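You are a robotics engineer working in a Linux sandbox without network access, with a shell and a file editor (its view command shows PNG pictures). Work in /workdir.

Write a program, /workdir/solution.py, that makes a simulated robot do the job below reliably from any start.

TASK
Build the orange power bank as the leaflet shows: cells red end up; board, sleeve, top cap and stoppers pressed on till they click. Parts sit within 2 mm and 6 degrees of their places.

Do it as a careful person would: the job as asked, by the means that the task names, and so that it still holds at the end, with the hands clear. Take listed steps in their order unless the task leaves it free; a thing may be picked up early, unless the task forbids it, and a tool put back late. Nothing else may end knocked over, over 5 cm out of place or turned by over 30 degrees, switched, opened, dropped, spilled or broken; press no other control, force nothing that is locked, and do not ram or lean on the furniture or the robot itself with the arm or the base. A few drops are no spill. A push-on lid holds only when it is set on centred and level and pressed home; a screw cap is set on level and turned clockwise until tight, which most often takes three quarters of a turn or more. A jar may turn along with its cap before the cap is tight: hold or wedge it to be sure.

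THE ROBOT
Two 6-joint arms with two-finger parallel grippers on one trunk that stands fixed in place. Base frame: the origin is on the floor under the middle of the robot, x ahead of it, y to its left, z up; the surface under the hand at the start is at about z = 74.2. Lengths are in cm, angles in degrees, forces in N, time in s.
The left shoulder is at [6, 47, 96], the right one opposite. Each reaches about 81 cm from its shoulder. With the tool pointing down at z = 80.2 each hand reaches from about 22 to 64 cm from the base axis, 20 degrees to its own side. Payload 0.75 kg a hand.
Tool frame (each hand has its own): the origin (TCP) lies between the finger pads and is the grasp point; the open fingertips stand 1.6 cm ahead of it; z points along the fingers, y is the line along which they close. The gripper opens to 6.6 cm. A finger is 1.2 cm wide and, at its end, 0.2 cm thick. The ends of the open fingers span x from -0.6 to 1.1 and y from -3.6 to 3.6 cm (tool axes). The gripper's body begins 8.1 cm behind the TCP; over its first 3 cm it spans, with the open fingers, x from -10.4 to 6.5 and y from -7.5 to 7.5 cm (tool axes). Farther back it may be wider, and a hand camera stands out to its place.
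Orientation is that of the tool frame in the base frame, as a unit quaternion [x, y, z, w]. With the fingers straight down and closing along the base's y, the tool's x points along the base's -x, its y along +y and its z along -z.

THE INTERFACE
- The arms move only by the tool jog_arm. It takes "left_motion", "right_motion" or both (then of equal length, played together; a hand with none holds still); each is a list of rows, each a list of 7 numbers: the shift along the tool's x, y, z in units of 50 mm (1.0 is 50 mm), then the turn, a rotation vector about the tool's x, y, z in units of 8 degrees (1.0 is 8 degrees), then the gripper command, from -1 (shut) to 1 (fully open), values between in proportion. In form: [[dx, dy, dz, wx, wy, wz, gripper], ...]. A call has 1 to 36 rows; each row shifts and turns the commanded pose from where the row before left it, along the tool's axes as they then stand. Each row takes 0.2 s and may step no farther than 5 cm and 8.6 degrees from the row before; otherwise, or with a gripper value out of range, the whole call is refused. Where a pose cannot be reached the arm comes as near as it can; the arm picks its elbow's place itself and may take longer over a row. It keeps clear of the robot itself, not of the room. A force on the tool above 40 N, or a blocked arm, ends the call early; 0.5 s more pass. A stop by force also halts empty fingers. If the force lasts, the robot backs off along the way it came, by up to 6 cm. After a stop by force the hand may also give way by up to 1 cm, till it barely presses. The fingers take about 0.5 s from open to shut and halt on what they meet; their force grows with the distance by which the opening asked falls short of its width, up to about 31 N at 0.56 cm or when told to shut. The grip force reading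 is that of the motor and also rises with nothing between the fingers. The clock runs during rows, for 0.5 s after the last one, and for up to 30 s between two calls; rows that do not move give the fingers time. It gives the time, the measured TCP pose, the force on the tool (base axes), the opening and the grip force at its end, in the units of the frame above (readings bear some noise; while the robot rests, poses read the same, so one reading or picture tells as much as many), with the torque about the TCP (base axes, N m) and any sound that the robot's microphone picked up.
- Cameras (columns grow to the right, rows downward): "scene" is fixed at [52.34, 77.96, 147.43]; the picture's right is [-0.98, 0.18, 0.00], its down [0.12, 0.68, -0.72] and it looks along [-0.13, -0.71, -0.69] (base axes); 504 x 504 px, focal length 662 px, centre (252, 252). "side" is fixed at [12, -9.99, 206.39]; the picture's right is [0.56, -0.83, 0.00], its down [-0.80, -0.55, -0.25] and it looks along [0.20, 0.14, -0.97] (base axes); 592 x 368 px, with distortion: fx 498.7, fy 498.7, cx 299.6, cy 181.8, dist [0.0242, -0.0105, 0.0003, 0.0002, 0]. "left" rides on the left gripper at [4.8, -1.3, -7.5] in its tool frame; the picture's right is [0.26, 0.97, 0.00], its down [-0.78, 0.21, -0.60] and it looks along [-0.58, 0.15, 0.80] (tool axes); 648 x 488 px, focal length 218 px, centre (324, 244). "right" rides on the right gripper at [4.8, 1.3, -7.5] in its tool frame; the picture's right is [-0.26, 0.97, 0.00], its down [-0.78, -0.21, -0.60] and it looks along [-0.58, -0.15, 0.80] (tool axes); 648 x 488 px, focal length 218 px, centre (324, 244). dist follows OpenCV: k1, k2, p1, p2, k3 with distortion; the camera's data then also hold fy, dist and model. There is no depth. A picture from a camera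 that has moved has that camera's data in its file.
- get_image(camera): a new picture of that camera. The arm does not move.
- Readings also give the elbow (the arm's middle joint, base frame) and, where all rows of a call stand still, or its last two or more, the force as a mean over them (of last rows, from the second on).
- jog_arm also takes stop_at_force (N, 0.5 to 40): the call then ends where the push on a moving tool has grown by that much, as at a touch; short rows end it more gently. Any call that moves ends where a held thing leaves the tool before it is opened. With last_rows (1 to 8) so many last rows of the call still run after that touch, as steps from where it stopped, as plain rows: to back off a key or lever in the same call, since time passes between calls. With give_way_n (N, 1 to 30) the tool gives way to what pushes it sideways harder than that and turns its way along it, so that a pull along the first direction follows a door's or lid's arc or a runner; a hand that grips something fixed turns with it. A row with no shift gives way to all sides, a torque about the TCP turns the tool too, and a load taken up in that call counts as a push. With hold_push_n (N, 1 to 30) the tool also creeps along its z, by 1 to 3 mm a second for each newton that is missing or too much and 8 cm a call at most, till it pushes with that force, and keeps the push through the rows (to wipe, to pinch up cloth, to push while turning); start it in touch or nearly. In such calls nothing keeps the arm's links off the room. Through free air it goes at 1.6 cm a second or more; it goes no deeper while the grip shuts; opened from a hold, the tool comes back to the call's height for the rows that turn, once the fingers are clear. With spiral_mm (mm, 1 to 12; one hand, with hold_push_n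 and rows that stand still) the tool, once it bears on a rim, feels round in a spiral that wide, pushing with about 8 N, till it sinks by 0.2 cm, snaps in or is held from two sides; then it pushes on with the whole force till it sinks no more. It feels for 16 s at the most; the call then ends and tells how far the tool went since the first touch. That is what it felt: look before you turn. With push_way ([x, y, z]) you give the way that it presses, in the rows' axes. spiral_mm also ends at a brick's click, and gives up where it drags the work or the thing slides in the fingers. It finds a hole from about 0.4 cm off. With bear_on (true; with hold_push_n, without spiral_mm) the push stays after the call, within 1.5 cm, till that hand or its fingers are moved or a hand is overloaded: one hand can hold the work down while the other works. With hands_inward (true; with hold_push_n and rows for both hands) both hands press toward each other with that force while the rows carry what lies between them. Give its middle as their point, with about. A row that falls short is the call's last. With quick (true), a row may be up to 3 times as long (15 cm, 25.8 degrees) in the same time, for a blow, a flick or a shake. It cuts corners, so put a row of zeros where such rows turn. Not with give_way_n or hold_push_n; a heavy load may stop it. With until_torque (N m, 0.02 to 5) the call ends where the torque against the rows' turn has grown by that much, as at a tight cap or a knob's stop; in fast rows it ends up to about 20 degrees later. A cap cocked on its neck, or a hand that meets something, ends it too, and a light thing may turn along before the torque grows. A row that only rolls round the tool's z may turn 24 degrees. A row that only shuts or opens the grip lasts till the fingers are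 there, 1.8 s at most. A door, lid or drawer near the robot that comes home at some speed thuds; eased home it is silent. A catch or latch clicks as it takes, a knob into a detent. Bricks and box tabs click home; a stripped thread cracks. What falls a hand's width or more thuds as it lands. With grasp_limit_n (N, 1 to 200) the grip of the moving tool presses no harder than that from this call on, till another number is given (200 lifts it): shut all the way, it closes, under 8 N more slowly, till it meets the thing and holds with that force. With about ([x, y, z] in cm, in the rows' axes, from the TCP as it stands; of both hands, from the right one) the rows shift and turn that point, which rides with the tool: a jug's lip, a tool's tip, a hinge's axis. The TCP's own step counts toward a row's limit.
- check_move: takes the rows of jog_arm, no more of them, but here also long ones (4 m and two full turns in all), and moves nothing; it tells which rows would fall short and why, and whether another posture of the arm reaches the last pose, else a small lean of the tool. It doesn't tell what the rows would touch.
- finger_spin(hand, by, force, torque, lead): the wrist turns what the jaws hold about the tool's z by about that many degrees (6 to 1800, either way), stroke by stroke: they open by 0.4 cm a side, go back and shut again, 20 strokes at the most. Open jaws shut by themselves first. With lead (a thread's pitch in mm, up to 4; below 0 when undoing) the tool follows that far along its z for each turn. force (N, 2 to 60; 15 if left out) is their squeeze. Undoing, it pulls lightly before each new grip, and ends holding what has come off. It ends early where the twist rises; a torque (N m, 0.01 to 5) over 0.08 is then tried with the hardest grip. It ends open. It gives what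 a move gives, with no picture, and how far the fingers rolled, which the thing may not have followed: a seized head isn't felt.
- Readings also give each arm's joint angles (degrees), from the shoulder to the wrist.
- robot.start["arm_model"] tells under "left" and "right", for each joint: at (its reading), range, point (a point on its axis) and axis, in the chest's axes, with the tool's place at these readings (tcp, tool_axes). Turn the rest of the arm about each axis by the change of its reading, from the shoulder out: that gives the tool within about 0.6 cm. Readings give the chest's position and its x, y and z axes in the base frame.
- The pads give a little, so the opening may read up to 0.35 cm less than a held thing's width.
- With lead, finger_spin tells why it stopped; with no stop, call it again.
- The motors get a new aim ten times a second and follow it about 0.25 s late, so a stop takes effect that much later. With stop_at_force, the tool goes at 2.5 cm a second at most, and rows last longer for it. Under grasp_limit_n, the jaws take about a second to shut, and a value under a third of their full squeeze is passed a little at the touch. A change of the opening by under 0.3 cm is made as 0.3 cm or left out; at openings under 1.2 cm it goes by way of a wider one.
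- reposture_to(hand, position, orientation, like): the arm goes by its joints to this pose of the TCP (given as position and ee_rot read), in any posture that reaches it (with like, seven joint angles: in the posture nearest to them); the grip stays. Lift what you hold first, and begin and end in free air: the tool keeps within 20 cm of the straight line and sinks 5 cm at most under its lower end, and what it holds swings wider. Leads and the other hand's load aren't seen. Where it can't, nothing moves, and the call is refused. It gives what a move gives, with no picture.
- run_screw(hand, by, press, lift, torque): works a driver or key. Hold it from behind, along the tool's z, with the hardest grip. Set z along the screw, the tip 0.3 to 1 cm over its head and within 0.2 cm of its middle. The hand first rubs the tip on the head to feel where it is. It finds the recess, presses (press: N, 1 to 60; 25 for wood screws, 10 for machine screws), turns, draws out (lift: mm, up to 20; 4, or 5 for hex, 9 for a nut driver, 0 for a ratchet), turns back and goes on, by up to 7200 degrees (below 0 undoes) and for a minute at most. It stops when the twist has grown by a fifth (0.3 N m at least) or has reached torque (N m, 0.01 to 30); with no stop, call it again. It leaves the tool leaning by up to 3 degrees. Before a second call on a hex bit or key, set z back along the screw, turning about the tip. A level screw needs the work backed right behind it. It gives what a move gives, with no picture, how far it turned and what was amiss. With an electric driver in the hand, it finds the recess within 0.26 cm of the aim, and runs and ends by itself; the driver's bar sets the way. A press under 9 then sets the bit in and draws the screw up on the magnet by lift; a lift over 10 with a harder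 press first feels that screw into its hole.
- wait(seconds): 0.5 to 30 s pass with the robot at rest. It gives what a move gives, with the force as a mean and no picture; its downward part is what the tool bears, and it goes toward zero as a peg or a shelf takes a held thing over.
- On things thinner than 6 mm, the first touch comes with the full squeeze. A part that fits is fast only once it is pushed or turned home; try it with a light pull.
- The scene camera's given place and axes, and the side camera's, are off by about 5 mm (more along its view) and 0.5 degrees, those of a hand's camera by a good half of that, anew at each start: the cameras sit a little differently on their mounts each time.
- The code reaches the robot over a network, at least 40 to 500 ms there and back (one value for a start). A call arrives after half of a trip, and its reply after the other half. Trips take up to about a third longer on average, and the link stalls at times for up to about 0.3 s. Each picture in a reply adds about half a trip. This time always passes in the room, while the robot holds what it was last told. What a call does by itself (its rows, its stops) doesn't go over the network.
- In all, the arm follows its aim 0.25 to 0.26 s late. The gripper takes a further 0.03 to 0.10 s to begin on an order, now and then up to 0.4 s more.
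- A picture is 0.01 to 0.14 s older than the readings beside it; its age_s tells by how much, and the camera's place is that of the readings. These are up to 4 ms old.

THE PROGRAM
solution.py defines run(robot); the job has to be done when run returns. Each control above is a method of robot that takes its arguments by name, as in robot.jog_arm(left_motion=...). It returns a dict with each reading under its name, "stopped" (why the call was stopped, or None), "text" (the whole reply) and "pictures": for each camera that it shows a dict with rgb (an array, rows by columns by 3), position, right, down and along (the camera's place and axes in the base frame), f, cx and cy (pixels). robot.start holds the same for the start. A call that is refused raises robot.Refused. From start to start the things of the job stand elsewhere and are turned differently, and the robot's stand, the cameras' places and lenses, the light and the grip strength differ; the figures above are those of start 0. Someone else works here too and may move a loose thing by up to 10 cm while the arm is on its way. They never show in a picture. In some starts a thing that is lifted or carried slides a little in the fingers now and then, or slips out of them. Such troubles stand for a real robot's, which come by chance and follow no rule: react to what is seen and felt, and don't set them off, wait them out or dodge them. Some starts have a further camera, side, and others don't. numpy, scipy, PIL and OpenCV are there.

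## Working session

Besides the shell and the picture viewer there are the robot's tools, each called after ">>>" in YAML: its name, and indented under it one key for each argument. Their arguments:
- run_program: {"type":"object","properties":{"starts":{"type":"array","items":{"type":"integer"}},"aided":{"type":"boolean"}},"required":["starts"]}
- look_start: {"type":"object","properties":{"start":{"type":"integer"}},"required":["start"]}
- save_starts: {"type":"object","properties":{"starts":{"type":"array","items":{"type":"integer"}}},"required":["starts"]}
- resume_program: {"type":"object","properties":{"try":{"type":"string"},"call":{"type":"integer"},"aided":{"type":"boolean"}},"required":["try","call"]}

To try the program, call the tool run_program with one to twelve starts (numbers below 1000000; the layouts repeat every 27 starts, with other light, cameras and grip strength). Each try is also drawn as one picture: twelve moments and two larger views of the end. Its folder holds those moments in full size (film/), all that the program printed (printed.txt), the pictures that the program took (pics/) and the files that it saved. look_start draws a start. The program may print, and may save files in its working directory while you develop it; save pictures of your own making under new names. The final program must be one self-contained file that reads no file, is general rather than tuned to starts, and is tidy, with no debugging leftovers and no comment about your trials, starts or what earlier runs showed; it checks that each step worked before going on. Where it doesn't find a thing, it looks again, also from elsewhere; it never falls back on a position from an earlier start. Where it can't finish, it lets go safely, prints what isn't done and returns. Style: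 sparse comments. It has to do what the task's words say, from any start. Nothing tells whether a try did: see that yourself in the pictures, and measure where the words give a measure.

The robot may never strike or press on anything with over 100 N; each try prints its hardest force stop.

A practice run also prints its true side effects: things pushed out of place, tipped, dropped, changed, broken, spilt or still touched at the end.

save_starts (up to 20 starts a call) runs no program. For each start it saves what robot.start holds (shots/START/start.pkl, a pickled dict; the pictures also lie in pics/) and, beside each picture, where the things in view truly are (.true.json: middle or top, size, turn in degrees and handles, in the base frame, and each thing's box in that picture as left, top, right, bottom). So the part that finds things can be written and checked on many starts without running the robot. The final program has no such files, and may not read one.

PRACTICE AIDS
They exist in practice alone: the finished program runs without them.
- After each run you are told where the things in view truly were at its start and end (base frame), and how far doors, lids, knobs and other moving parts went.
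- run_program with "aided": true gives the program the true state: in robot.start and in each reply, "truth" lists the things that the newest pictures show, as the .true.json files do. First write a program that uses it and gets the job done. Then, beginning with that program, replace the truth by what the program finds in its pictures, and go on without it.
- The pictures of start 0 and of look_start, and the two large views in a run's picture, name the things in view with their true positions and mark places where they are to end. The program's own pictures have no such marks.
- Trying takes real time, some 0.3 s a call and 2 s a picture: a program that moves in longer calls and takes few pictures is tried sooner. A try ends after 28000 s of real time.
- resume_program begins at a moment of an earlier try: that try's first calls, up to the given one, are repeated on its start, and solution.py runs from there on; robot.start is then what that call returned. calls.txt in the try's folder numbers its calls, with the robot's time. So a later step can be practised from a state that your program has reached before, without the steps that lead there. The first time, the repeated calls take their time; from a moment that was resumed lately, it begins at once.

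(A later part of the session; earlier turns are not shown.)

```bash
cd /workdir && cat src/g_plan.py src/h_hand.py
```

```text
from f_calib import *  #DEV


# ---------------------------------------------------------------- room for the hand

TIP = np.array([0.5, 0.0, 1.6])
BACK_OFF = 4.0


def finger_surface():
    z = np.array([1.6, 1.1, 0.5, -0.2, -1, -2, -3, -4, -5, -6, -7])
    low = np.interp(-z, [-1.6, -0.8, 1.9, 5.9], [-0.1, -0.6, -1.6, -3.2])
    high = np.interp(-z, [-1.6, 4.0, 4.6], [1.05, 2.15, 2.75])
    inner = np.interp(-z, [0.6, 5.9], [0, 0.5])
    outer = np.interp(-z, [-1.6, 4.4], [0.25, 2.35])
    return np.vstack([np.c_[low + (high - low) * t, y, z] for t in (0, 0.33, 0.67, 1) for y in (inner, outer)])


FINGER_SURFACE = finger_surface()
BODY_SURFACE = np.vstack([grid(np.linspace(-10.4, 6.5, 11), np.linspace(-7.5, 7.5, 9), [-8.1]),
                          prism(16.9, 15, -13, -10.5, at=(-1.95, 0)).surface(2.5),
                          prism(10, 10, -24, -16).surface(3.0), grid([4, 7.5], [-3, 0, 3], [-6.8])])


def hand_clouds(opening):
    """Points on the fingers and on the hand's body, each with the extra room that they need."""
    finger = FINGER_SURFACE + [0, opening / 2, 0]
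    return [(np.vstack([finger, finger * [1, -1, 1]]), 0.0), (BODY_SURFACE, 0.6)]


def clearance(poses, clouds, solids, floor=None, enough=2.0):
    """For each pose, the least distance of the clouds from the solids, counted up to what is enough."""
    room = np.full(len(poses), enough)
    for cloud, extra in clouds:
        points = apply(poses, cloud)
        middle = (cloud.min(0) + cloud.max(0)) / 2
        centres, radius = apply(poses, middle)[:, 0], norm(cloud - middle).max()
        lowest = points[..., 2].min(1)
        if floor is not None:
            room = np.minimum(room, lowest - floor - 1.3 * extra)
        for solid in solids:
            top = pos(solid.pose)[2] + np.abs(solid.pose[2, :3]) @ solid.half
            near = (np.maximum(solid.distance(centres) - radius, lowest - top) - extra < room) & (room > 0)
            if near.any():
                room[near] = np.minimum(room[near], solid.distance(points[near]).min(1) - extra)
    return room


def strain(arm, poses):
    """How awkward the poses are for the arm, or how like one that went wrong; infinite where it cannot take them."""
    q = np.nan_to_num(arm.readings_for(poses) / DEG, nan=999)
    inside = np.minimum(q - arm.limits[:, 0] / DEG, arm.limits[:, 1] / DEG - q).min(-1)
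    able = (inside > 0) & (q[..., 2] > 22) & (q[..., 2] < 160) & (q[..., 4] > 15) & (np.abs(q[..., 3]) < 100)
    lean = np.arccos(np.clip(-poses[..., 2, 2], -1, 1)) / DEG
    cost = ((lean / 25) ** 2 + np.maximum(42 - q[..., 2], 0) / 8 + np.maximum(40 - q[..., 4], 0) / 8
            + np.maximum(20 - inside, 0) / 15 + (q[..., 5] / 220) ** 2)
    for T in arm.mishaps:
        apart, across = norm(pos(poses @ shift(*TIP)) - apply(T, TIP)[0]), norm(np.cross(poses[..., :3, 1], T[:3, 1]))
        cost += 45 * np.exp(-apart ** 2 - (across / 0.35) ** 2)
    return np.where(able, cost, np.inf)


def viewpoints(arm, place, distance, count, clouds, solids):
    """Poses that look at a place from different sides, from about that distance."""
    yaw, roll, lean, far = grid(np.arange(0, 360, 30) * DEG, span(0.5, 0.25), span(0.5, 0.25), (0, 4, 9, 16)).T
    poses = placed(*place, yaw) @ turn(0, roll) @ turn(1, lean) @ DOWN @ shift(z=-distance - far)
    costs = strain(arm, poses) / 2 + far
    poses, costs = poses[np.isfinite(costs)], costs[np.isfinite(costs)]
    eyes = pos(poses @ arm.mount)
    costs[clearance(poses, clouds, solids, MAT_Z) < 1.5] = np.inf
    costs += [6 * hidden(place[None], eye, [solid for solid in solids if 0.5 < solid.distance(place) < 8])[0]
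              for eye in eyes]
    chosen = []
    while len(chosen) < count and np.isfinite(costs).any():
        chosen.append(costs.argmin())
        costs += 10 * np.exp(-(norm(unit(eyes - place) - unit(eyes[chosen[-1]] - place)) / 0.5) ** 2)
    return poses[sorted(chosen, key=lambda k: arm.readings_for(poses[k])[5])]


def lifts(arm, T, room, margin):
    """Poses straight above one, or nearer to the shoulder where the arm's reach asks for it, with a clear way."""
    inward = unit((arm.shoulder - pos(T)) * [1, 1, 0])
    found, needed = [(0, T)], min(room(T[None]), margin) - 0.2
    for height in (2, 4, 7, 10, 14, 19):
        options = shift(*(np.outer([0, 0.25, 0.5], inward) + UP).T * height) @ T
        found += [(height, option) for option in options[np.isfinite(strain(arm, options))]
                  if room(blend(T, option, np.arange(0.5, height) / height)) > needed][:1]
    return found


def route(arm, goal, clouds, solids, floor, step, margin):
    """The lowest clear way to a pose, if there is one: up, across and down."""
    ends = [lifts(arm, T, lambda poses: clearance(poses, clouds, solids).min(), 0.5) for T in (arm.pose, goal)]
    for (up, A), (down, B) in sorted(itertools.product(*ends), key=lambda p: p[0][0] + p[1][0]):
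        start, end = arm.readings_for(A), arm.readings_for(B)
        if not np.isfinite([start, end]).all():
            continue
        close = arm.true_pose(arm.sweep(start, end, 1.2))
        if clearance(close, clouds, solids, floor).min() < margin:
            continue
        path = [arm.straight(arm.pose, A, 2.0), [start]] * (up > 0) + [arm.sweep(start, end, step)]
        path += [[end], arm.straight(B, goal, 2.0)] * (down > 0)
        path = np.vstack(path)
        if np.isfinite(path).all():
            return path
    return None


# ---------------------------------------------------------------- ways to hold the parts

# A pose of the tool in the part's frame. Only with a firm grasp is a part built in.
GRASP = np.dtype([("pose", float, (4, 4)), ("square", float, (4, 4)), ("width", float), ("opening", float),
                  ("cost", float), ("firm", bool), ("skew", float)])
Plan = collections.namedtuple("Plan", "cost grasp goal")
Shove = collections.namedtuple("Shove", "cost arm start end goal")
LEANS, ALL_ROUND = np.arange(-54, 55, 6), np.arange(-174, 181, 6)


def pinches(frames, leans, width, depths, gape=1.6, cost=0.0, firm=True):
    """Grasps that close along the y of a frame, from either side, the fingertips that deep beyond its origin."""
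    frames = np.reshape(frames, (-1, 4, 4))
    index, flip, lean, depth = grid(range(len(frames)), (0, np.pi), np.array(leans) * DEG, depths).T
    grasps = np.zeros(len(index), GRASP).view(np.recarray)
    grasps.pose = frames[index.astype(int)] @ turn(1, lean) @ turn(2, flip) @ DOWN @ shift(-0.45, 0, depth - TIP[2])
    grasps.square, grasps.width, grasps.opening, grasps.firm = grasps.pose, width, min(width + gape, WIDE), firm
    grasps.cost = cost + 20 * (depths[0] - depth)
    return grasps


def cell_grasps():
    """At the top, the better the less the camera looks along the cell, and at the middle."""
    yaws = np.arange(0, 180, 15) * DEG
    top = pinches(placed(0, 0, 5.9, yaws), ALL_ROUND, 1.8, [0.5], 2.0)
    eyes = unit(apply(top.pose, [4.8, 0, -7.4])[:, 0] - 6.5 * UP)
    top.cost = np.maximum(26 - np.arccos(eyes[:, 2]) / DEG, 0) / 1.5
    top.firm = top.pose[:, 2, 2] < -0.75
    return [top, pinches(placed(0, 0, 3.25, yaws), ALL_ROUND, 1.8, [0.5], 2.0, 1.0, False)]


def sleeve_grasps():
    """Across it, and on a narrow wall with one finger reaching in at either end."""
    x, y = grid((-3.61, 3.61), (-1.6, -1.1, -0.4, 0.4, 1.1, 1.6)).T
    leans = np.array([-58, -52, -45, -38, 38, 45, 52, 58])
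    return [pinches(shift(z=7.7), span(24, 6), 5.2, [1.0]),
            pinches(shift([-2.7, 2.7], 0, 7.7), ALL_ROUND, 5.2, [1.0], cost=1.0, firm=False),
            pinches(placed(x, y, 7.9, np.pi / 2), leans, 0.18, [0.7], 2.2, 2.0, False),
            pinches(placed(x, y, 0.8, np.pi / 2), leans + 180, 0.18, [0.7], 2.2, 2.0, False)]


@functools.cache
def grasps_for(shape):
    across, flatwise = turn(2, np.pi / 2), turn(0, np.pi / 2)
    return np.concatenate({
        CARRIER: lambda: [pinches(shift([-1.5, 0, 1.5], 0, 1.7), LEANS, 4.7, [0.7], 2.0)],
        CELL: cell_grasps,
        FRAME: lambda: [pinches(shift(z=0.55), LEANS, 4.7, [0.3, 0.1], 2.0),
                        pinches(shift([-2.4, 2.4], 0, 0.45), ALL_ROUND, 4.7, [0.2, 0], 2.0, 1.0, False),
                        pinches(shift(0, [-1.6, 1.6], 0.4) @ flatwise, ALL_ROUND, 0.8, [0.5], 2.0, 2.0, False)],
        BOARD: lambda: [pinches(shift(z=1.1) @ across, LEANS, 4.7, [0.45]),
                        pinches(shift([-2, 2], 0, 1.1), ALL_ROUND, 1.45, [0.45], cost=1.0, firm=False),
                        pinches(shift([-2.2, 2.2], 0, 0.08), ALL_ROUND, 3.0, [0.4], cost=3.0, firm=False)],
        SLEEVE: sleeve_grasps,
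        CAP: lambda: [pinches(shift(z=0.8), LEANS, 5.2, [0.24, 0.1, -0.1]),
                      pinches(shift([-1.1, 1.1], 0, 0.8), LEANS, 5.2, [0.24, 0.1], cost=2.0),
                      pinches(shift([-2.6, 0, 2.6], 0, 0.7), ALL_ROUND, 5.2, [0.3, 0.15], cost=0.5, firm=False),
                      pinches(shift(0, [-1.9, 1.9], 0.5) @ flatwise, ALL_ROUND, 1.0, [0.5], 2.0, 2.0, False)],
        STOPPER: lambda: [pinches(shift(z=0.9), ALL_ROUND, 1.8, [0.2, 0.1, 0, -0.12]),
                          pinches(shift(z=0.9) @ across, ALL_ROUND, 1.0, [0.2, 0.1, 0]),
                          pinches(shift(z=0.6) @ flatwise, ALL_ROUND, 1.2, [0.3, 0.15], cost=1.0, firm=False)],
    }[shape]()).view(np.recarray)


def grasps_from_above(part, firm):
    """The grasps that suit the way the part lies. If they need not be firm, also some turned a little askew."""
    grasps = grasps_for(part.shape)
    up = part.pose[2, :3]
    axes = up @ grasps.pose[:, :3, :3]
    grasps = grasps[(axes[:, 2] < -0.45) & (np.abs(axes[:, 1]) < 0.55) & (grasps.firm >= firm)]
    if firm or part.shape is CELL and up[2] > 0.7:
        return grasps
    skews = np.array([0, -10, 10, -20, 20, -30, 30])
    skews, grasps = np.tile(skews, len(grasps)), np.repeat(grasps, len(skews))
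    tips = shift(*apply(grasps.pose, TIP)[:, 0].T)
    grasps.pose = tips @ twist(np.outer(skews * DEG, np.r_[0, 0, 0, up])) @ inv(tips) @ grasps.pose
    grasps.opening = np.minimum(grasps.opening + np.abs(skews) / 25, WIDE)
    grasps.cost += np.abs(skews) / 4 + 3 * (skews != 0)
    grasps.skew = skews * DEG
    return grasps


def crowding(room):
    return np.where(room > 0.04, 0.8 / (np.abs(room) + 0.1), np.inf)


def foot(part):
    return min(solid.corners[:, 2].min() for solid in part.solids)


def best_goal(arm, places, width, costs, solids, release=(0.0,), bound=np.inf):
    """The best of the poses in which the hand may let a part go, at these heights above them: cost and index."""
    costs = costs + (strain(arm, places) + strain(arm, raised(places, 3))) / 2
    clouds, best = hand_clouds(width + 0.6) + hand_clouds(max(width - 0.2, 0))[:1], None
    likely = np.flatnonzero(costs < bound)
    for cloud, extra in clouds:
        lowest = (places[likely, 2, :3] @ cloud.T).min(1) + places[likely, 2, 3]
        likely = likely[lowest - 1.3 * extra > MAT_Z - 0.05]
    for k in likely[np.argsort(costs[likely])][:24]:
        if costs[k] + 0.3 >= bound:
            break
        total = costs[k] + np.min(crowding(clearance(shift(z=release) @ places[k], clouds, solids)) + np.array(release))
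        if total < bound:
            bound, best = total, k
    return bound, best


def plan_move(arm, part, goals, solids, firm, release=(0.0,), goal_costs=0.0):
    """The best grasp for taking the part to one of the goals."""
    grasps = grasps_from_above(part, firm)
    picks = part.pose @ grasps.pose
    costs = (strain(arm, picks) + strain(arm, picks @ shift(z=-BACK_OFF)) + strain(arm, raised(picks, 2.5))) / 3
    costs += grasps.cost
    tipped = np.where(norm(goals[:, 2, :3] - part.pose[2, :3]) > 0.5, np.inf, 0)
    best = Plan(np.inf, None, None)
    for i in np.argsort(costs):
        grasp, cost = grasps[i], costs[i]
        if cost + np.min(goal_costs) + 1 >= best.cost:
            break
        way, clouds = picks[i] @ shift(z=[0, -1, -2.5, -BACK_OFF]), hand_clouds(grasp.opening)
        if clearance(way, clouds, part.solids, foot(part) - 0.25).min() < 0.2:
            continue
        cost += crowding(clearance(way, clouds, solids).min())
        if cost < best.cost:
            total, k = best_goal(arm, goals @ grasp.pose, grasp.width, cost + goal_costs + (tipped if grasp.skew else 0),
                                 solids, release, best.cost)
            if k is not None:
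                best = Plan(total, grasp, k)
    return best


def slides(part):
    """Straight pushes on a part: where the finger meets it, with y along its way, how far it goes, and the part's track."""
    spread = np.mean(norm((part.shape.body @ part.pose[:3, :3].T)[:, :2]) ** 2)
    for yaw, aside in grid(np.arange(0, 360, 10) * DEG, span(1.2, 0.3) * np.sqrt(spread)):
        line = placed(*pos(part.middle)[:2], MAT_Z, yaw) @ shift(aside, span(7, 0.1))
        touching = np.min([solid.distance(pos(line) + 0.6 * UP) for solid in part.solids], 0) < 0.3
        frame, track, turned = line[touching.argmax()], [part.pose], 0.0
        for length in np.arange(0.5, 9.1, 0.5) if touching.any() else []:
            finger = frame @ shift(y=length - 0.5)
            x, y, _ = apply(inv(finger) @ track[-1], part.shape.middle)[0]
            angle = -0.5 * x / (spread + x * x + y * y)
            track.append(finger @ shift(y=0.5) @ turn(2, angle) @ inv(finger) @ track[-1])
            turned += angle
            if abs(turned) > 55 * DEG:
                break
            if length in (2, 3.5, 6, 9):
                yield frame, length, np.array(track[1:])


def plan_shove(arms, part, solids, drawback):
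    """The best push of the shut fingers that slides or turns a part so that its drawback is less."""
    lean, flip, back = grid(span(48, 6) * DEG, (0, np.pi), (0.9, 2.9)).T
    hands = shift(z=0.2 + 0.55 * np.abs(np.sin(lean))) @ turn(1, lean) @ turn(2, flip) @ DOWN @ shift(*-TIP)
    clouds, outline, best = hand_clouds(0), [(part.shape.surface, 0)], Shove(np.inf, None, None, None, None)
    needed, now = min(clearance(part.pose[None], outline, solids)[0], 0.4) - 0.2, drawback(part.pose)
    above = clearance(raised(hands, MAT_Z), clouds[1:], [], MAT_Z) > 0
    for (frame, length, track), arm in itertools.product(slides(part), arms):
        starts, ends = (frame @ shift(y=along) @ hands[above] for along in (-back[above], length))
        costs = strain(arm, np.array([starts, ends, starts @ shift(z=-BACK_OFF)])).mean(0) / 2 + back[above] / 2
        if costs.min() > best.cost or costs.min() == np.inf or clearance(track, outline, solids).min() < needed:
            continue
        then = drawback(track[-1])
        for k in np.argsort(costs)[:16] if then < now - 2 else []:
            if costs[k] + then >= best.cost:
                break
            way = np.concatenate([starts[k] @ shift(z=[-BACK_OFF, -2]), blend(starts[k], ends[k], np.linspace(0, 1, 9))])
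            if clearance(way[:3], clouds, part.solids).min() > 0.3:
                cost = costs[k] + then + crowding(clearance(way, clouds, solids).min())
                if cost < best.cost:
                    best = Shove(cost, arm, starts[k], ends[k], track[-1])
    return best


def prospects(arm, shape, poses, solids):
    """How hard it will be for the arm to take a part on from each of these poses, which all lie alike."""
    grasps = grasps_for(shape)
    picks = poses[0] @ grasps.pose
    steep = np.minimum(-grasps.pose[:, 2, 2], -picks[:, 2, 2]) - 3 * np.abs(picks[:, 2, 1])
    near = steep > steep.max() - 0.12
    for hands in (picks[near], raised(grasps.pose[near], MAT_Z)):
        steep[near] -= 0.2 * (clearance(hands, hand_clouds(grasps.opening[near].max()), [], MAT_Z - 0.25) < 0.2)
    grasps = grasps[steep > steep.max() - 0.004]
    costs = strain(arm, poses[:, None] @ grasps.pose) + grasps.cost / 20
    picks = poses @ grasps.pose[costs.argmin(1)]
    room = np.minimum(*(clearance(picks @ shift(z=-back), hand_clouds(WIDE), solids) for back in (0, BACK_OFF)))
    return np.minimum(costs.min(1) + crowding(room - 0.5), 25) + 70 * (1 - steep.max())
from g_plan import *  #DEV


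# ---------------------------------------------------------------- handling

# Postures that show the whole mat, and that bend every joint enough to calibrate the arm.
SURVEY = np.array([
    [25, 14, 107, 18, 73, 4], [26, -2, 135, 32, 57, -7], [-4, -1, 133, 24, 48, -42], [37, 33, 78, -21, 84, -62],
    [34, 22, 100, -28, 77, -86], [27, 21, 102, -33, 47, -143], [53, 38, 68, -25, 64, -99], [49, 55, 40, -32, 85, -53],
    [56, 48, 53, 19, 89, 16], [45, 52, 46, 25, 76, 91], [43, 38, 69, -1, 41, 133], [47, 31, 82, 19, 45, 118],
    [27, 14, 112, 29, 41, 75], [3, 2, 119, 9, 38, 134]]) * DEG


class Hand(Arm):
    """An arm that looks, and that keeps itself and what it holds clear of the things on the table."""

    def __init__(self, robot, side, table):
        super().__init__(robot, side)
        self.table = table
        self.target = self.held = self.hold = self.grasp = self.view = None

    def look(self):
        reply = self.robot.get_image(camera=self.side)
        self.listen(reply)
        self.view = View(self, reply["pictures"][self.side])
        if self.held:
            self.held.pose = self.pose @ self.hold
        log_view(self, self.view)  #DBG
        return self.view

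    def clouds(self):
        clouds = hand_clouds(max(self.grip, self.opening))
        if self.held:
            clouds.append((apply(self.hold, self.held.shape.surface), 0.0))
        return clouds

    def travel(self, goal, margin=1.2):
        """Goes to a pose; on long ways with more room, and with an empty hand above the cells' height."""
        ways = [(MAT_Z, margin), (MAT_Z + 11, 0.1)]
        if norm(gap(self.pose, goal)[:2]) > 7:
            ways.insert(0, (MAT_Z, 1.9) if self.held else (MAT_Z + 6.5, 1.2))
        for floor, room in ways:
            path = route(self, goal, self.clouds(), self.table.solids(self.held), floor, 2.2 if self.held else 4, room)
            if path is not None:
                if fumble(self, path): raise Failed("fumbled")  #DBG
                if self.follow(path, rest=1):
                    return
                break
        if not self.held or self.pinching():
            self.mishaps.append(goal)
        raise NoWay("there is no clear way") if path is None else Failed("the arm was stopped on its way")

    def park(self):
        self.travel(shift(22, 35 * np.sign(self.shoulder[1]), 110) @ DOWN)

    def survey(self, lift):
        """Pictures of the whole table, with the shoulder lifted by that angle."""
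        postures = SURVEY - lift * np.eye(6)[1]
        self.grip = WIDE
        self.anchor()
        self.travel(self.true_pose(postures[0]))
        views = [self.look()]
        for q in postures[1:]:
            if not self.follow(self.sweep(self.q, q, 4), rest=1):
                raise Failed("the arm was stopped on its way")
            views.append(self.look())
        return views

    def look_round(self, place, distance, count):
        views = []
        for pose in viewpoints(self, place, distance, count, self.clouds(), self.table.solids(self.held)):
            with contextlib.suppress(NoWay):
                self.travel(pose)
            views.append(self.look())
            if self.held:
                self.view.free = self.view.without(self.held.solids)
        return views or [self.look()]

    def close_in(self, goal, point, way, tolerance=0.1):
        """Covers the last centimetre to a pose along a way, correcting as it goes."""
        place, bias = apply(goal, point)[0], self.bias
        if not self.line(self.poised(goal, point, -way)):
            raise Failed("the hand met something")
        self.nudge(point, place - 0.5 * way)
        for tries in range(5):
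            miss = self.nudge(point, place)
            if norm(miss) < tolerance * (1 if tries < 2 else 2):
                break
        if miss @ way < -0.3:
            self.bias = bias
        return miss

    def sink(self, depth):
        """Goes straight down, that far or till it is held up."""
        goal = raised(self.pose, -depth)
        for _ in range(3):
            before = pos(self.pose)[2]
            if self.line(goal, 0.45, learn=0, stop_at_force=14) or before - pos(self.pose)[2] < 0.3:
                break
            if pos(self.pose)[2] < pos(goal)[2] + 0.3 or self.held and not self.pinching():
                break

    def see(self, part):
        """Corrects a loose part's pose by a close picture."""
        view, others = self.look(), self.table.solids(part)
        upright_cell = part.shape is CELL and part.pose[2, 2] > 0.7
        spread = [0.6, 0.6, 0.04, 0.01, 0.01, 0.01 if upright_cell else 0.2]
        result = max((fit(part.shape, part.pose, [view], spread, others, slack) for slack in (0.15, 0.5)), key=merit)
        if result.support < 0.62:
            guesses = variants(part.shape, part.pose, [0] if upright_cell else span(20, 5))
            shifts = grid(span(1.4, 0.1), span(1.4, 0.1), [0])
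            result = max(result, locate(part.shape, guesses, shifts, 0.1, [view], spread, others), key=merit)
        show(view, part.shape, result, others, "see", part.pose)  #DBG
        if result.support < 0.45 or result.count < 20:
            raise Failed(f"the {part.shape.name} is not where it was")
        part.pose = result.pose

    def pinching(self):
        """Whether the fingers stand as far apart as the grasp is wide."""
        return self.opening > 0.05 and -0.45 < self.opening - self.grasp.width < 0.25 + 4 * abs(self.grasp.skew)

    def see_held(self):
        """Finds how the part sits in the fingers. Tells whether it was seen there."""
        view, part = self.look(), self.held
        if not self.pinching():
            return False
        # It can slide up or down between the pads, and swing about the line on which they close.
        others, across = self.table.solids(part), view.tool[:3, 1]
        ahead = unit(np.cross(across, UP))
        pivot = make_pose(apply(view.tool, TIP - 0.5 * UP)[0], np.c_[ahead, across, np.cross(ahead, across)])
        spread = [0.07, 0.05, 0.15, 0.02, 0.1, 0.02]
        result = fit(part.shape, part.pose, [view], spread, others, 0.15, pivot)
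        if result.support < 0.68:
            swung = pivot @ turn(1, span(36, 4) * DEG) @ inv(pivot) @ part.pose
            searches = (([part.pose], span(1.2, 0.1), span(1.2, 0.1)), (swung, span(0.4, 0.1), span(0.8, 0.1) - 0.4))
            slipped = [locate(part.shape, guesses, grid(along, span(0.1, 0.1), up) @ pivot[:3, :3].T, 0.1, [view],
                              spread, others, pivot) for guesses, along, up in searches]

            def credit(found):
                slide = untwist(inv(pivot) @ found.pose @ inv(part.pose) @ pivot)
                return (found.support - 0.5) * min(found.count, 40) - 2.5 * norm(slide[:3]) - 8 * norm(slide[3:])

            def is_likely(found):
                """It has to lie between the pads; a slide along the line of sight is too easily made up."""
                moved = Part(part.shape, found.pose)
                way, sight = unit(np.array([pos(moved.middle), pos(view.pose)]) - pos(part.middle))
                pads = apply(view.tool, grid((0.1, 0.5, 0.9), [0], (1.35, 0.6, -0.2)))
                return (found.support > 0.55 and moved.hull.distance(pads).min() < 0
                        and (result.support < 0.45 or abs(way @ sight) < 0.94))

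            result = max([result, *filter(is_likely, slipped)], key=credit)
        show(view, part.shape, result, others, "held", part.pose)  #DBG
        if result.support < 0.45:
            return False
        part.pose, self.hold = result.pose, inv(view.tool) @ result.pose
        return True

    def pick(self, part, grasp):
        self.target, self.grip, self.snapped = part, grasp.opening, False
        self.anchor()
        for _ in range(2):
            before = part.pose
            self.travel(part.pose @ grasp.pose @ shift(z=-BACK_OFF))
            self.see(part)
            if norm(gap(before @ grasp.pose, part.pose @ grasp.pose)[:3]) < 0.5:
                break
        goal = part.pose @ grasp.pose
        miss = self.close_in(goal, TIP, goal[:3, 2])
        seen, self.grasp = untwist(inv(self.pose) @ goal), grasp
        if norm(miss) < 0.45:
            self.set_grip(0)
        note("  grip", miss, seen[3:] / DEG, self.opening, self.grip_force, "bias", self.bias / DEG)  #DBG
        if not self.pinching():
            self.mishaps.append(goal)
            self.set_grip(grasp.opening)
            self.line(self.pose @ shift(z=-BACK_OFF))
            raise Failed(f"the fingers missed the {part.shape.name}")
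        # The fingers centre the part and, unless it sticks askew, turn it square.
        if self.opening < grasp.width + 0.02:
            grasp.pose, grasp.skew = grasp.square, 0
        self.held, self.hold = part, twist(seen * [1, 0, 1, 0, 1, 0]) @ inv(grasp.pose)
        check = self.pinching if grasp.skew or part.shape is STOPPER else self.see_held
        if not self.line(raised(self.pose, 2.5)) or not check():
            raise Failed(f"the {part.shape.name} did not come up with the hand")

    def shove(self, part, plan):
        """Slides a part along the mat with the shut fingers."""
        self.target, self.grip, self.snapped, before = part, 0, False, pos(part.middle)
        self.anchor()
        self.travel(plan.start @ shift(z=-BACK_OFF))
        self.see(part)
        start, end, part.pose = shift(*(pos(part.middle) - before) * [1, 1, 0]) @ np.array([plan.start, plan.end, plan.goal])
        part.moves += 1
        self.close_in(start, TIP, start[:3, 2], 0.15)
        self.line(end, 0.7)
        note("  shoved", gap(end, self.pose)[:3], self.force, pos(part.middle), yaw_of(part.pose) / DEG)  #DBG
        self.line(shift(*0.7 * unit(pos(start) - pos(end))) @ self.pose @ shift(z=-BACK_OFF))

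    def release(self, gape):
        """Opens the fingers a little and backs away."""
        part, self.held = self.held, None
        part.pose = self.pose @ self.hold
        self.set_grip(max(self.opening, self.grasp.width) + gape)
        self.line(self.pose @ shift(z=-2.0))
        self.grip = WIDE if self.grasp.width > 0.5 else self.grip
        self.line(self.pose @ shift(z=1.5 - BACK_OFF))

    def put_down(self, goal):
        """Sets the held part down, unless it has slid in the fingers on the way. Tells whether it did."""
        part, hold = self.held, self.hold
        self.travel(raised(goal, 2.0) @ inv(hold))
        if not self.grasp.skew:
            self.see_held()
        if norm(untwist(self.hold @ inv(hold))[3:]) > 8 * DEG:
            return False
        point = pos(self.hold @ shift(*part.shape.middle))
        self.close_in(raised(goal, 0.25) @ inv(self.hold), point, -UP, 0.25)
        self.nudge(point, self.place_of(point) - (pos(self.pose @ self.hold)[2] - pos(goal)[2] + 0.1) * UP, learn=0)
        self.release(1.8)
        part.pose, part.moves, part.checked = resting(part.shape, part.pose), part.moves + 1, False
        self.see(part)
        return True
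def fumble(hand, path): return False  #DBG
```

```bash
cd /workdir && cat lg; echo; cat sm; echo; ls runs | tail -12; W=170 ./lg 041_start264 "==|!!|put|found|Stopped" | tail -50
```

```text
#!/bin/bash
# lg run from [lines]
sed -n "/$2/,\$p" runs/$1/log.txt | grep -vE "there\?|^ \[|inspect1" | sed -E 's/ bias.*//; s/; the commanded pose.*//' | cut -c1-${W:-150} | head -${3:-40}

#!/bin/bash
# summary of a run: sm 030
for d in runs/$1*; do echo "--- $d"; grep -nE "==|!!|FUMBLE|TEXT" $d/log.txt | grep -vE "heard: snap$" | sed -E 's/; the commanded pose.*//; s/\s+/ /g' | awk -v all=${2:-0} '{l[NR]=$0} END{for(i=1;i<=NR;i++){bad=0; for(j=i-1;j<=i+1;j++) if(l[j]~/!!|FUMBLE|TEXT/) bad=1; if(bad||all||l[i]~/restage/) print substr(l[i],1,130)}}'; done

040_start210
040_start211
041_start195
041_start196
041_start206
041_start210
041_start212
041_start213
041_start214
041_start215
041_start237
041_start264
```

```bash
cd /workdir && grep -nE "==|!!|put |shoved|Stopped" runs/041_start264/log.txt | sed -E 's/\s+/ /g' | cut -c1-170 | tail -40; cat runs/041_start264/printed.txt | tail -20
```

```text
43:== restage carrier left 9.1 [47.36 6.88 74.2 ] -> [40.7 13.4 74.2] [0. 0. 1.] lean 6 skew 0
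48: put (array([40.7, 13.4, 74.2]), array([0., 0., 1.]))
53:== cell 1 0.8 [37.17 22.36 74.19] lean 0 1.8 0.0
68:== cell 2 1.4 [37.98 30.61 74.2 ] lean 0 1.8 0.0
83:== cell 3 1.9 [46.97 30.19 74.19] lean 6 1.8 0.0
98:== cell 4 1.9 [43.53 38.62 74.2 ] lean 0 1.8 0.0
113:== cell 5 4.8 [26.6 34.9 74.2] lean 12 1.8 0.0
133:== cell 6 6.4 [46.86 -5.6 74.2 ] lean 24 1.8 0.0
152:== contact frame 3.5 [37.78 -2.58 74.22] lean 6 4.7 0.0
166:== restage board left 10.2 [57.69 4.76 74.18] -> [33.2 29.9 74.2] [0. 0. 1.] lean 24 skew 0
171: put (array([33.2, 29.9, 74.2]), array([0., 0., 1.]))
174:== board 2.4 [33.28 29.78 74.2 ] lean 6 4.7 0.0
190:== restage sleeve left 18.4 [59.94 36.59 76.8 ] -> [30.2 34.4 74.2] [0. 0. 1.] lean 32 skew 0
195: put (array([30.2, 34.4, 74.2]), array([0., 0., 1.]))
198:== sleeve 3.6 [30.52 34.33 74.26] lean 0 5.2 0.0
215:== top cap 6.0 [26.89 22.57 74.21] lean 0 5.2 0.0
232:== stopper 1 3.7 [37.14 5.58 74.22] lean 6 1.8 0.0
250:== shove stopper left 19.1 [59.35 -0.71 74.73] [-4.44 -5.29 0. ] lean 42
252:!! stopper 2 the stopper is not where it was
275:== shove stopper left 23.0 [59.21 -1.24 74.68] [-2.83 -3.37 0. ] lean 42
277: shoved [0.79 0.56 0.32] [-9.1 10.9 5.9] [56.9 -3.87 74.68] 167.89715058122235
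555:!! stopper 2 no stopper is to be found
871:!! stopper 2 no stopper is to be found
1167:!! stopper 2 the stopper cannot be reached
1485:!! stopper 2 no stopper is to be found
1530:!! stopper 2 the stopper cannot be reached
too many failures
END calls 1189 t 4574.7 cpu 3211
```

```bash
cd /workdir && sed -n 244,330p runs/041_start264/log.txt | sed -E 's/\s+/ /g' | cut -c1-170; ls runs/041_start264 | head -100 | tr '\n' ' '; ls runs/041_start264/film
```

```text
 push 12 [ 3.5 -3.8 18.5] [ 0.05 0. -0.05] 0.34 False
 TEXT heard: snap
 push 18 [ 3.5 -4.5 25.1] [ 0.03 0.02 -0.17] 0.22 True
 stack stack #90 [-0.05 0.03 0. ] [ 0. 0. -0.2] 0.71 117
 placed stopper #90 [-0.01 -0.03 0. ] [-0. -0. 0.1] 0.94 56
#### done 12 call 410 t 754.5
== shove stopper left 19.1 [59.35 -0.71 74.73] [-4.44 -5.29 0. ] lean 42
 see stopper #91 [ 0.01 -0.24 0. ] [ -0. 0. -24.] 0.44 73
!! stopper 2 the stopper is not where it was
 at call 413
 there? stack [41.24 13.16 74.2 ] 0.83 165
 hint stopper [59.28 -0.68 74.5 ] [-1. 0. 0.] 0.55 227
 hint stopper [59.4 -0.7 74.7] [-1. 0. -0.] 0.60 223
 hint stopper [57.03 -7.28 74.68] [-1. -0. 0.] 0.45 199
 hint stopper [54.92 -1.72 74.8 ] [ 0. -0. 1.] 0.10 181
 hint stopper [55.56 20.02 74.8 ] [0. 0. 1.] 0.09 65
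 hint stopper [58.64 7.35 74.59] [ 0. -0. 1.] 0.36 179
 hint stopper [58.57 10.69 74.59] [0. 0. 1.] 0.45 139
 hint stopper [58.35 22.65 74.72] [-0.9 0.01 0.44] 0.60 33
 hint stopper [38.75 13.39 83.8 ] [0. 0. 1.] 0.00 0
 hint stopper [59.4 -0.71 74.7 ] [-1. -0. 0.] 0.61 223
 hint stopper [59.4 -0.71 74.7 ] [-1. -0. 0.] 0.61 223
 hint stopper [59.17 -0.21 74.64] [-0.24 -0.03 -0.97] 0.53 248
 hint stopper [59.42 -0.25 74.59] [ 0. -0. -1.] 0.46 245
 hint stopper [59.16 -0.28 74.6 ] [-0. -0. -1.] 0.46 244
 hint stopper [59.18 -0.18 74.8 ] [ 0. -0. -1.] 0.47 247
 hint stopper [59.21 -1.24 74.68] [-0.99 0.13 -0. ] 0.69 246
 inspect140027576177360 stopper #99 [-0.2 -0.53 -0.02] [ 11.2 -2.2 177.8] 0.69 246
 inspect140027576176336 stopper #99 [-0.2 -0.53 -0.02] [ 11.2 -2.2 177.8] 0.69 246
 inspect140027576174032 stopper #99 [-0.2 -0.53 -0.02] [ 11.2 -2.2 177.8] 0.69 246
 inspect140027576175568 stopper #99 [-0.2 -0.53 -0.02] [ 11.2 -2.2 177.8] 0.69 246
== shove stopper left 23.0 [59.21 -1.24 74.68] [-2.83 -3.37 0. ] lean 42
 see stopper #100 [-0.05 0.05 -0.01] [0. 0.1 0.3] 0.64 68
 shoved [0.79 0.56 0.32] [-9.1 10.9 5.9] [56.9 -3.87 74.68] 167.89715058122235
 there? stack [41.24 13.16 74.2 ] 0.66 185
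 hint stopper [58.21 -2.64 74.81] [-0. -0. 1.] 0.35 179
 hint stopper [58.96 -2.12 74.67] [-0.83 0.02 0.55] 0.59 231
 hint stopper [23.56 11.02 75.12] [0.05 1. 0.02] 0.62 38
 hint stopper [20.19 12.57 75.17] [0. 0.99 0.16] 0.67 32
 hint stopper [53.66 12.04 75.1 ] [-0. 1. -0.] 0.11 31
 hint stopper [52.16 10.58 74.8 ] [0. 0. 1.] 0.12 29
 hint stopper [54.36 -1.99 74.8 ] [ 0. -0. 1.] 0.09 175
 hint stopper [32.42 5.22 74.8 ] [-0. 0. 1.] 0.48 27
 hint stopper [38.75 13.39 83.8 ] [0. 0. 1.] 0.00 0
 hint stopper [58.96 -2.14 74.65] [-0.82 0.01 0.57] 0.59 221
 hint stopper [58.98 -2.51 74.61] [-0. 0. -1.] 0.48 233
 hint stopper [59.04 -2.56 74.76] [ 0.39 0.01 -0.92] 0.58 243
 hint stopper [58.93 -2.1 74.6 ] [-0. 0. 1.] 0.52 181
 hint stopper [58.86 -2.4 74.8 ] [-0. -0. -1.] 0.50 233
 hint stopper [58.93 -2.11 74.6 ] [-0. 0. 1.] 0.52 182
 hint stopper [58.88 -2.16 74.47] [-0.98 -0.11 0.17] 0.52 285
 hint stopper [59.01 -2.51 74.61] [ 0. 0. -1.] 0.43 281
 inspect140027576177360 stopper #108 [-0.16 0.41 -0.29] [ 104.5 -116.8 -86.5] 0.52 285
 inspect140027576177616 stopper #108 [-0.16 0.41 -0.29] [ 104.5 -116.8 -86.5] 0.52 285
 inspect140027576177232 stopper #108 [-0.16 0.41 -0.29] [ 104.5 -116.8 -86.5] 0.52 285
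 inspect140027576176336 stopper #108 [-0.16 0.41 -0.29] [ 104.5 -116.8 -86.5] 0.52 285
 hint stopper [58.21 -2.64 74.81] [-0. -0. 1.] 0.35 179
 hint stopper [23.56 11.02 75.12] [0.05 1. 0.02] 0.62 38
 hint stopper [20.19 12.57 75.17] [0. 0.99 0.16] 0.67 32
 hint stopper [53.66 12.04 75.1 ] [-0. 1. -0.] 0.11 31
 hint stopper [52.16 10.58 74.8 ] [0. 0. 1.] 0.12 29
 hint stopper [54.36 -1.99 74.8 ] [ 0. -0. 1.] 0.09 175
 hint stopper [32.42 5.22 74.8 ] [-0. 0. 1.] 0.48 27
 hint stopper [56.3 15.11 74.8 ] [ 0. -0. 1.] 0.90 9
 hint stopper [38.75 13.39 83.8 ] [0. 0. 1.] 0.00 0
 hint stopper [58.96 -2.14 74.65] [-0.82 0.01 0.57] 0.59 221
 hint stopper [58.98 -2.51 74.61] [-0. 0. -1.] 0.48 233
 hint stopper [59.04 -2.56 74.76] [ 0.39 0.01 -0.92] 0.58 243
 hint stopper [58.93 -2.1 74.6 ] [-0. 0. 1.] 0.52 181
 hint stopper [58.86 -2.4 74.8 ] [-0. -0. -1.] 0.50 233
 hint stopper [58.93 -2.11 74.6 ] [-0. 0. 1.] 0.52 182
 there? stack [41.24 13.16 74.2 ] 0.78 1000
 hint stopper [58.08 -3.05 74.8 ] [ 0. -0. -1.] 0.47 161
 hint stopper [58.92 -2.2 74.47] [-0.93 -0.01 0.37] 0.72 187
 hint stopper [23.74 38.68 74.69] [-1. -0. -0.] 0.49 244
 hint stopper [19.39 45.74 74.8 ] [0.09 0.13 0.99] 0.57 69
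 hint stopper [19.07 51.25 74.6 ] [0. 0. 1.] 0.49 48
 hint stopper [18.98 47.12 74.5 ] [-1. 0. 0.] 0.47 57
 hint stopper [19.19 39.97 74.51] [-1. -0. -0.] 0.35 159
 hint stopper [20.12 0.15 74.6 ] [-0. -0. 1.] 0.30 179
 hint stopper [39.83 14.36 83.74] [-0.11 -0.13 0.99] 0.32 144
 hint stopper [58.84 -2.1 74.5 ] [-1. 0. 0.] 0.63 192
 hint stopper [58.88 -2.16 74.51] [-0.97 0. 0.26] 0.70 196
 hint stopper [58.81 -2.11 74.5 ] [-1. 0. 0.] 0.63 195
 hint stopper [58.97 -2.27 74.8 ] [-0. -0. -1.] 0.62 210
 hint stopper [58.94 -2.22 74.46] [-0.89 -0.01 0.45] 0.73 180
 hint stopper [59.05 -2.34 74.6 ] [-0. 0. -1.] 0.63 208
calls.txt dbg_018_inspect140027575330848.jpg dbg_018_inspect140027578544208.jpg dbg_018_inspect140027578544784.jpg dbg_018_inspect140027854549104.jpg dbg_022_inspect140027575343904.jpg dbg_022_inspect140027575434800.jpg dbg_022_inspect140027589765616.jpg dbg_022_inspect140027940584528.jpg dbg_023_see.jpg dbg_024_held.jpg dbg_025_held.jpg dbg_026_see.jpg dbg_027_see.jpg dbg_028_held.jpg dbg_029_held.jpg dbg_029_stack.jpg dbg_030_held.jpg dbg_031_placed.jpg dbg_031_stack.jpg dbg_032_see.jpg dbg_033_held.jpg dbg_034_held.jpg dbg_034_stack.jpg dbg_035_held.jpg dbg_036_placed.jpg dbg_036_stack.jpg dbg_037_see.jpg dbg_038_held.jpg dbg_039_held.jpg dbg_039_stack.jpg dbg_040_held.jpg dbg_041_placed.jpg dbg_041_stack.jpg dbg_042_see.jpg dbg_043_held.jpg dbg_044_held.jpg dbg_044_stack.jpg dbg_045_held.jpg dbg_046_placed.jpg dbg_046_stack.jpg dbg_047_see.jpg dbg_048_held.jpg dbg_049_held.jpg dbg_049_stack.jpg dbg_050_held.jpg dbg_051_placed.jpg dbg_051_stack.jpg dbg_052_placed.jpg dbg_052_stack.jpg dbg_053_see.jpg dbg_054_held.jpg dbg_055_held.jpg dbg_055_stack.jpg dbg_056_held.jpg dbg_057_placed.jpg dbg_057_stack.jpg dbg_058_placed.jpg dbg_058_stack.jpg dbg_059_see.jpg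 dbg_060_held.jpg dbg_061_held.jpg dbg_061_stack.jpg dbg_062_held.jpg dbg_063_placed.jpg dbg_064_see.jpg dbg_065_held.jpg dbg_066_held.jpg dbg_067_see.jpg dbg_068_see.jpg dbg_069_held.jpg dbg_070_held.jpg dbg_070_stack.jpg dbg_071_held.jpg dbg_072_placed.jpg dbg_073_see.jpg dbg_074_held.jpg dbg_075_held.jpg dbg_076_see.jpg dbg_077_see.jpg dbg_078_held.jpg dbg_079_held.jpg dbg_079_stack.jpg dbg_080_held.jpg dbg_081_placed.jpg dbg_082_see.jpg dbg_083_held.jpg dbg_084_held.jpg dbg_084_stack.jpg dbg_085_held.jpg dbg_086_placed.jpg dbg_087_see.jpg dbg_088_held.jpg dbg_088_stack.jpg dbg_089_held.jpg dbg_090_placed.jpg dbg_090_stack.jpg dbg_091_see.jpg dbg_099_inspect140027576174032.jpg dbg_099_inspect140027576175568.jpg 00_0s.png
01_88s.png
02_191s.png
03_389s.png
04_591s.png
05_942s.png
06_1364s.png
07_1723s.png
08_2170s.png
09_3043s.png
10_3771s.png
11_4575s.png
```

```bash
cd /workdir && cat dev/vw.py; cat src/d_shapes.py | sed -n 100,269p
```

```text
# usage: vw.py run out cols scale items...   (item: N = raw view, Ntag = dbg picture)
import sys,glob,pickle,cv2,numpy as np
sys.path.insert(0,'/workdir')
from mont import mont
run=glob.glob('/workdir/runs/'+sys.argv[1]+'*')[0];ims=[]
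for it in sys.argv[5:]:
    if it.isdigit():
        im=cv2.imdecode(pickle.load(open(f'{run}/view{int(it):03d}.pkl','rb'))['png'],1)[...,::-1].copy()
    else:
        n=''.join(c for c in it if c.isdigit());tag=it[len(n):]
        im=cv2.imread(sorted(glob.glob(f'{run}/dbg_{int(n):03d}_{tag}*'))[0])
    cv2.putText(im,it,(3,18),0,.7,(0,255,255),2);ims.append(im)
mont(ims,'/workdir/v/'+sys.argv[2]+'.png',int(sys.argv[3]),float(sys.argv[4]))
        return points[inside] - self.middle

    def edge(self, places, along, left, right, outer, crease):
        new = np.stack(np.broadcast_arrays(places, along, left, right), -2).reshape(-1, 4, 3)
        self.samples = np.concatenate([self.samples, new])
        self.cues = np.concatenate([self.cues, np.tile([NONE, outer, crease], (len(new), 1))])

    def ring(self, length, width, radius, z, face, outer=NONE, crease=NONE, at=(0, 0)):
        points, out = outline(length, width, radius, min(self.step, (length + width) / 6))
        along = np.cross(UP, out) * norm(points - np.roll(points, 1, 0)).mean()
        way, left, right = {"top": (1, UP, out), "foot": (1, out, -UP), "mark": (1, UP, UP),
                            "under": (-1, -UP, -UP), "band": (1, out, out),
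                            "inner top": (1, -out, UP), "inner foot": (1, -UP, -out)}[face]
        self.edge(points + [*at, z], way * along, left, right, outer, crease)

    def block(self, length, width, radius, bottom, top, cue, crease=NONE, at=(0, 0), foot=True, solid=True):
        self.ring(length, width, radius, top, "top", cue, crease, at)
        if foot:
            self.ring(length, width, radius, bottom, "foot", cue, NONE, at)
        if top - bottom > 0.6 and cue != NONE:
            a = (np.arange(24) + 0.5) * np.pi / 12
            before, out, after = (np.c_[np.cos(b), np.sin(b), 0 * b] for b in (a - np.pi / 24, a, a + np.pi / 24))
            side = np.sign(out) * [length / 2 - radius, width / 2 - radius, 0] + radius * out + [*at, 0]
            count = int((top - bottom) / self.step)
            z = bottom + (np.arange(count) + 0.5) / count * (top - bottom)
            self.edge(side + z[:, None, None] * UP, UP * (top - bottom) / count, before, after, cue, NONE)
        if solid:
            self.solids.append(prism(length, width, bottom, top, radius, at))

    def box(self, length, width, bottom, top):
        """The lower and the upright edges of a sharp block that may be seen from any side."""
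        self.ring(length, width, 0, bottom, "foot", ANY, ANY)
        count = int((top - bottom) / self.step)
        z = bottom + (np.arange(count) + 0.5) / count * (top - bottom)
        for before, after in itertools.pairwise(turn(2, np.arange(5) * np.pi / 2)[:, :3, 0]):
            corner = (before + after) * [length / 2, width / 2, 0]
            self.edge(corner + z[:, None] * UP, UP * (top - bottom) / count, before, after, ANY, ANY)


HOLES = [(x, y) for y in (1.1, -1.1) for x in (-2.2, 0, 2.2)]
PORTS = [(-2.0, 0), (2.0, 0)]

CARRIER = Shape("carrier", (7.4, 5.2, 2.4), "dark")
CARRIER.block(7.4, 5.2, 0.5, 0, 0.4, DARK)
CARRIER.block(6.9, 4.7, 0.3, 0.4, 2.4, DARK, foot=False)
for hole in HOLES:
    CARRIER.ring(1.84, 1.84, 0.92, 2.4, "mark", crease=DARK, at=hole)

CELL = Shape("cell", (1.8, 1.8, 6.5), "green", 0.25)
CELL.block(1.8, 1.8, 0.9, 0.28, 6.43, GREEN, solid=False)
CELL.solids.append(prism(1.8, 1.8, 0, 6.5, 0.9))
CELL.ring(1.48, 1.48, 0.74, 6.5, "mark", crease=PALE)
CELL.ring(1.82, 1.82, 0.91, 5.8, "band", crease=RED)
CELL.ring(1.82, 1.82, 0.91, 6.3, "band", crease=GREEN)

FRAME = Shape("frame", (6.9, 4.7, 1.2), None)
FRAME.ring(6.9, 4.7, 0.3, 0.82, "top", ANY, LIGHT)
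FRAME.ring(6.9, 4.7, 0.3, 0, "foot", DARK)
FRAME.solids.append(prism(6.9, 4.7, 0, 0.8, 0.3))
for end in (-1, 1):
    FRAME.ring(5.6, 0.6, 0, 0.82, "mark", crease=ANY, at=(0, 1.9 * end))
    FRAME.block(0.4, 2.4, 0, 0.8, 1.05, ANY, ANY, (2.45 * end, 0), foot=False)
    FRAME.block(0.2, 1.7, 0, 0.8, 1.2, ANY, ANY, (3.0 * end, 0), foot=False)

BOARD = Shape("board", (5.6, 3.0, 1.6), "blue", 0.25)
BOARD.block(5.6, 3.0, 0.15, 0, 0.16, BLUE)
BOARD.block(1.2, 1.2, 0, 0.16, 0.6, NONE, foot=False)
for port in PORTS:
    BOARD.ring(0.7, 1.45, 0, 1.6, "mark", crease=LIGHT, at=port)
    BOARD.ring(0.42, 1.16, 0, 1.6, "mark", crease=DARK, at=port)
    BOARD.solids.append(prism(0.7, 1.45, 0.16, 1.6, at=port))

SLEEVE = Shape("sleeve", (7.4, 5.2, 8.7), "orange", 0.45)
SLEEVE.block(7.4, 5.2, 0.5, 0, 8.7, ORANGE, solid=False)
SLEEVE.ring(7.04, 4.84, 0.32, 8.7, "inner top", ANY)
SLEEVE.ring(7.04, 4.84, 0.32, 0, "inner foot", ANY)
for end in (-1, 1):
    SLEEVE.solids += [prism(0.18, 4.8, 0, 8.7, at=(3.61 * end, 0)), prism(7.0, 0.18, 0, 8.7, at=(0, 2.51 * end))]

CAP = Shape("cap", (7.4, 5.2, 1.0), "dark")
CAP.block(7.4, 5.2, 0.5, 0.45, 1.0, DARK)
CAP.solids.append(prism(6.9, 4.7, 0, 0.5, 0.3))
CAP.ring(1.0, 1.0, 0.5, 1.05, "mark", crease=LIGHT)
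for port in PORTS:
    CAP.ring(0.55, 1.28, 0, 1.0, "mark", crease=DARK, at=port)

STOPPER = Shape("stopper", (1.0, 1.8, 1.2), None, 0.15)
STOPPER.ring(0.92, 1.74, 0.1, 1.2, "top", ANY, ANY)
STOPPER.box(0.92, 1.74, 0.54, 1.2)
STOPPER.ring(0.45, 1.2, 0, 0.5, "foot", NONE, ANY)
STOPPER.box(0.45, 1.2, 0, 0.5)
STOPPER.solids += [prism(1.0, 1.8, 0.5, 1.2, 0.1), prism(0.45, 1.2, 0, 0.5)]

# Per step: the part, its seat on the carrier, how far above the seat it first has to fit,
# how far above it clears the stack, and whether it clicks.
Step = collections.namedtuple("Step", "name shape seat entry above clicks")
STEPS = ([Step("carrier", CARRIER, np.eye(4), 0, 0, False)]
         + [Step(f"cell {k + 1}", CELL, shift(*HOLES[hole], 0.48), 1.92, 1.92, False)
            for k, hole in enumerate((1, 0, 2, 4, 3, 5))]
         + [Step("contact frame", FRAME, shift(z=6.5), 0.5, 0.5, False),
            Step("board", BOARD, shift(z=7.5), 0.25, 0.25, True),
            Step("sleeve", SLEEVE, shift(z=0.5), 6.85, 8.7, True),
            Step("top cap", CAP, shift(z=8.7), 0.45, 0.45, True)]
         + [Step(f"stopper {k + 1}", STOPPER, shift(*port, 9.2), 0.5, 0.5, True) for k, port in enumerate(PORTS)])


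class Part:
    def __init__(self, shape, pose):
        self.shape, self.pose = shape, pose
        self.seat = self.lost_at = None
        self.checked = False
        self.moves, self.dead_ends = 0, []

    @property
    def middle(self):
        return self.pose @ shift(*self.shape.middle)

    @property
    def solids(self):
        return [solid.moved(self.pose) for solid in self.shape.solids]

    @property
    def hull(self):
        return Solid(self.middle, self.shape.size / 2)


def solids_of(parts, *but):
    return [solid for part in parts if part not in but for solid in part.solids]


def resting(shape, pose, floor=MAT_Z):
    """The pose into which the part falls on a level floor."""
    R = pose[:3, :3]
    face = (np.abs(R[2]) / shape.size).argmax()
    up = R[:, face] * np.sign(R[2, face])
    if shape is CELL and face < 2:
        up = unit(UP - R[:, 2] * R[2, 2])
    corner = -np.sign(R[2]) * shape.size / 2
    R = Rotation.from_rotvec(unit(np.cross(up, UP)) * np.arccos(min(up[2], 1))).as_matrix() @ R
    middle = apply(pose, shape.middle + corner)[0] - R @ corner
    return make_pose([*middle[:2], floor + shape.size[face] / 2], R) @ shift(*-shape.middle)


def lying(shape, lie, place, yaw, floor=MAT_Z):
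    height = np.abs(lie[2, :3]) @ shape.size
    return placed(*place, floor + height / 2, yaw) @ lie @ shift(*-shape.middle)


def nudged(pose, centre, move):
    return shift(*centre + move[:3]) @ twist(np.r_[0, 0, 0, move[3:]]) @ shift(*-centre) @ pose


def variants(shape, pose, yaws, tilts=(0,)):
    """The pose turned about the part's middle, and tipped either way, by these degrees."""
    centre = apply(pose, shape.middle)[0]
    tips = [a * axis for a in tilts for axis in (pose[:3, 0], pose[:3, 1])[:1 + (a != 0)]]
    return [nudged(nudged(pose, centre, np.r_[0, 0, 0, tip * DEG]), centre, np.r_[0, 0, 0, 0, 0, yaw * DEG])
            for yaw in yaws for tip in tips]


def merged(parts):
    """Parts that are built in as one shape, in the carrier's frame."""
    whole = Shape("stack", (7.4, 5.2, 7.0), None)
    for part in parts:
        samples = part.shape.samples @ part.seat[:3, :3].T
        samples[:, 0] += pos(part.seat)
        whole.samples = np.concatenate([whole.samples, samples])
        whole.cues = np.concatenate([whole.cues, part.shape.cues])
        whole.solids += [solid.moved(part.seat) for solid in part.shape.solids]
    return whole
```

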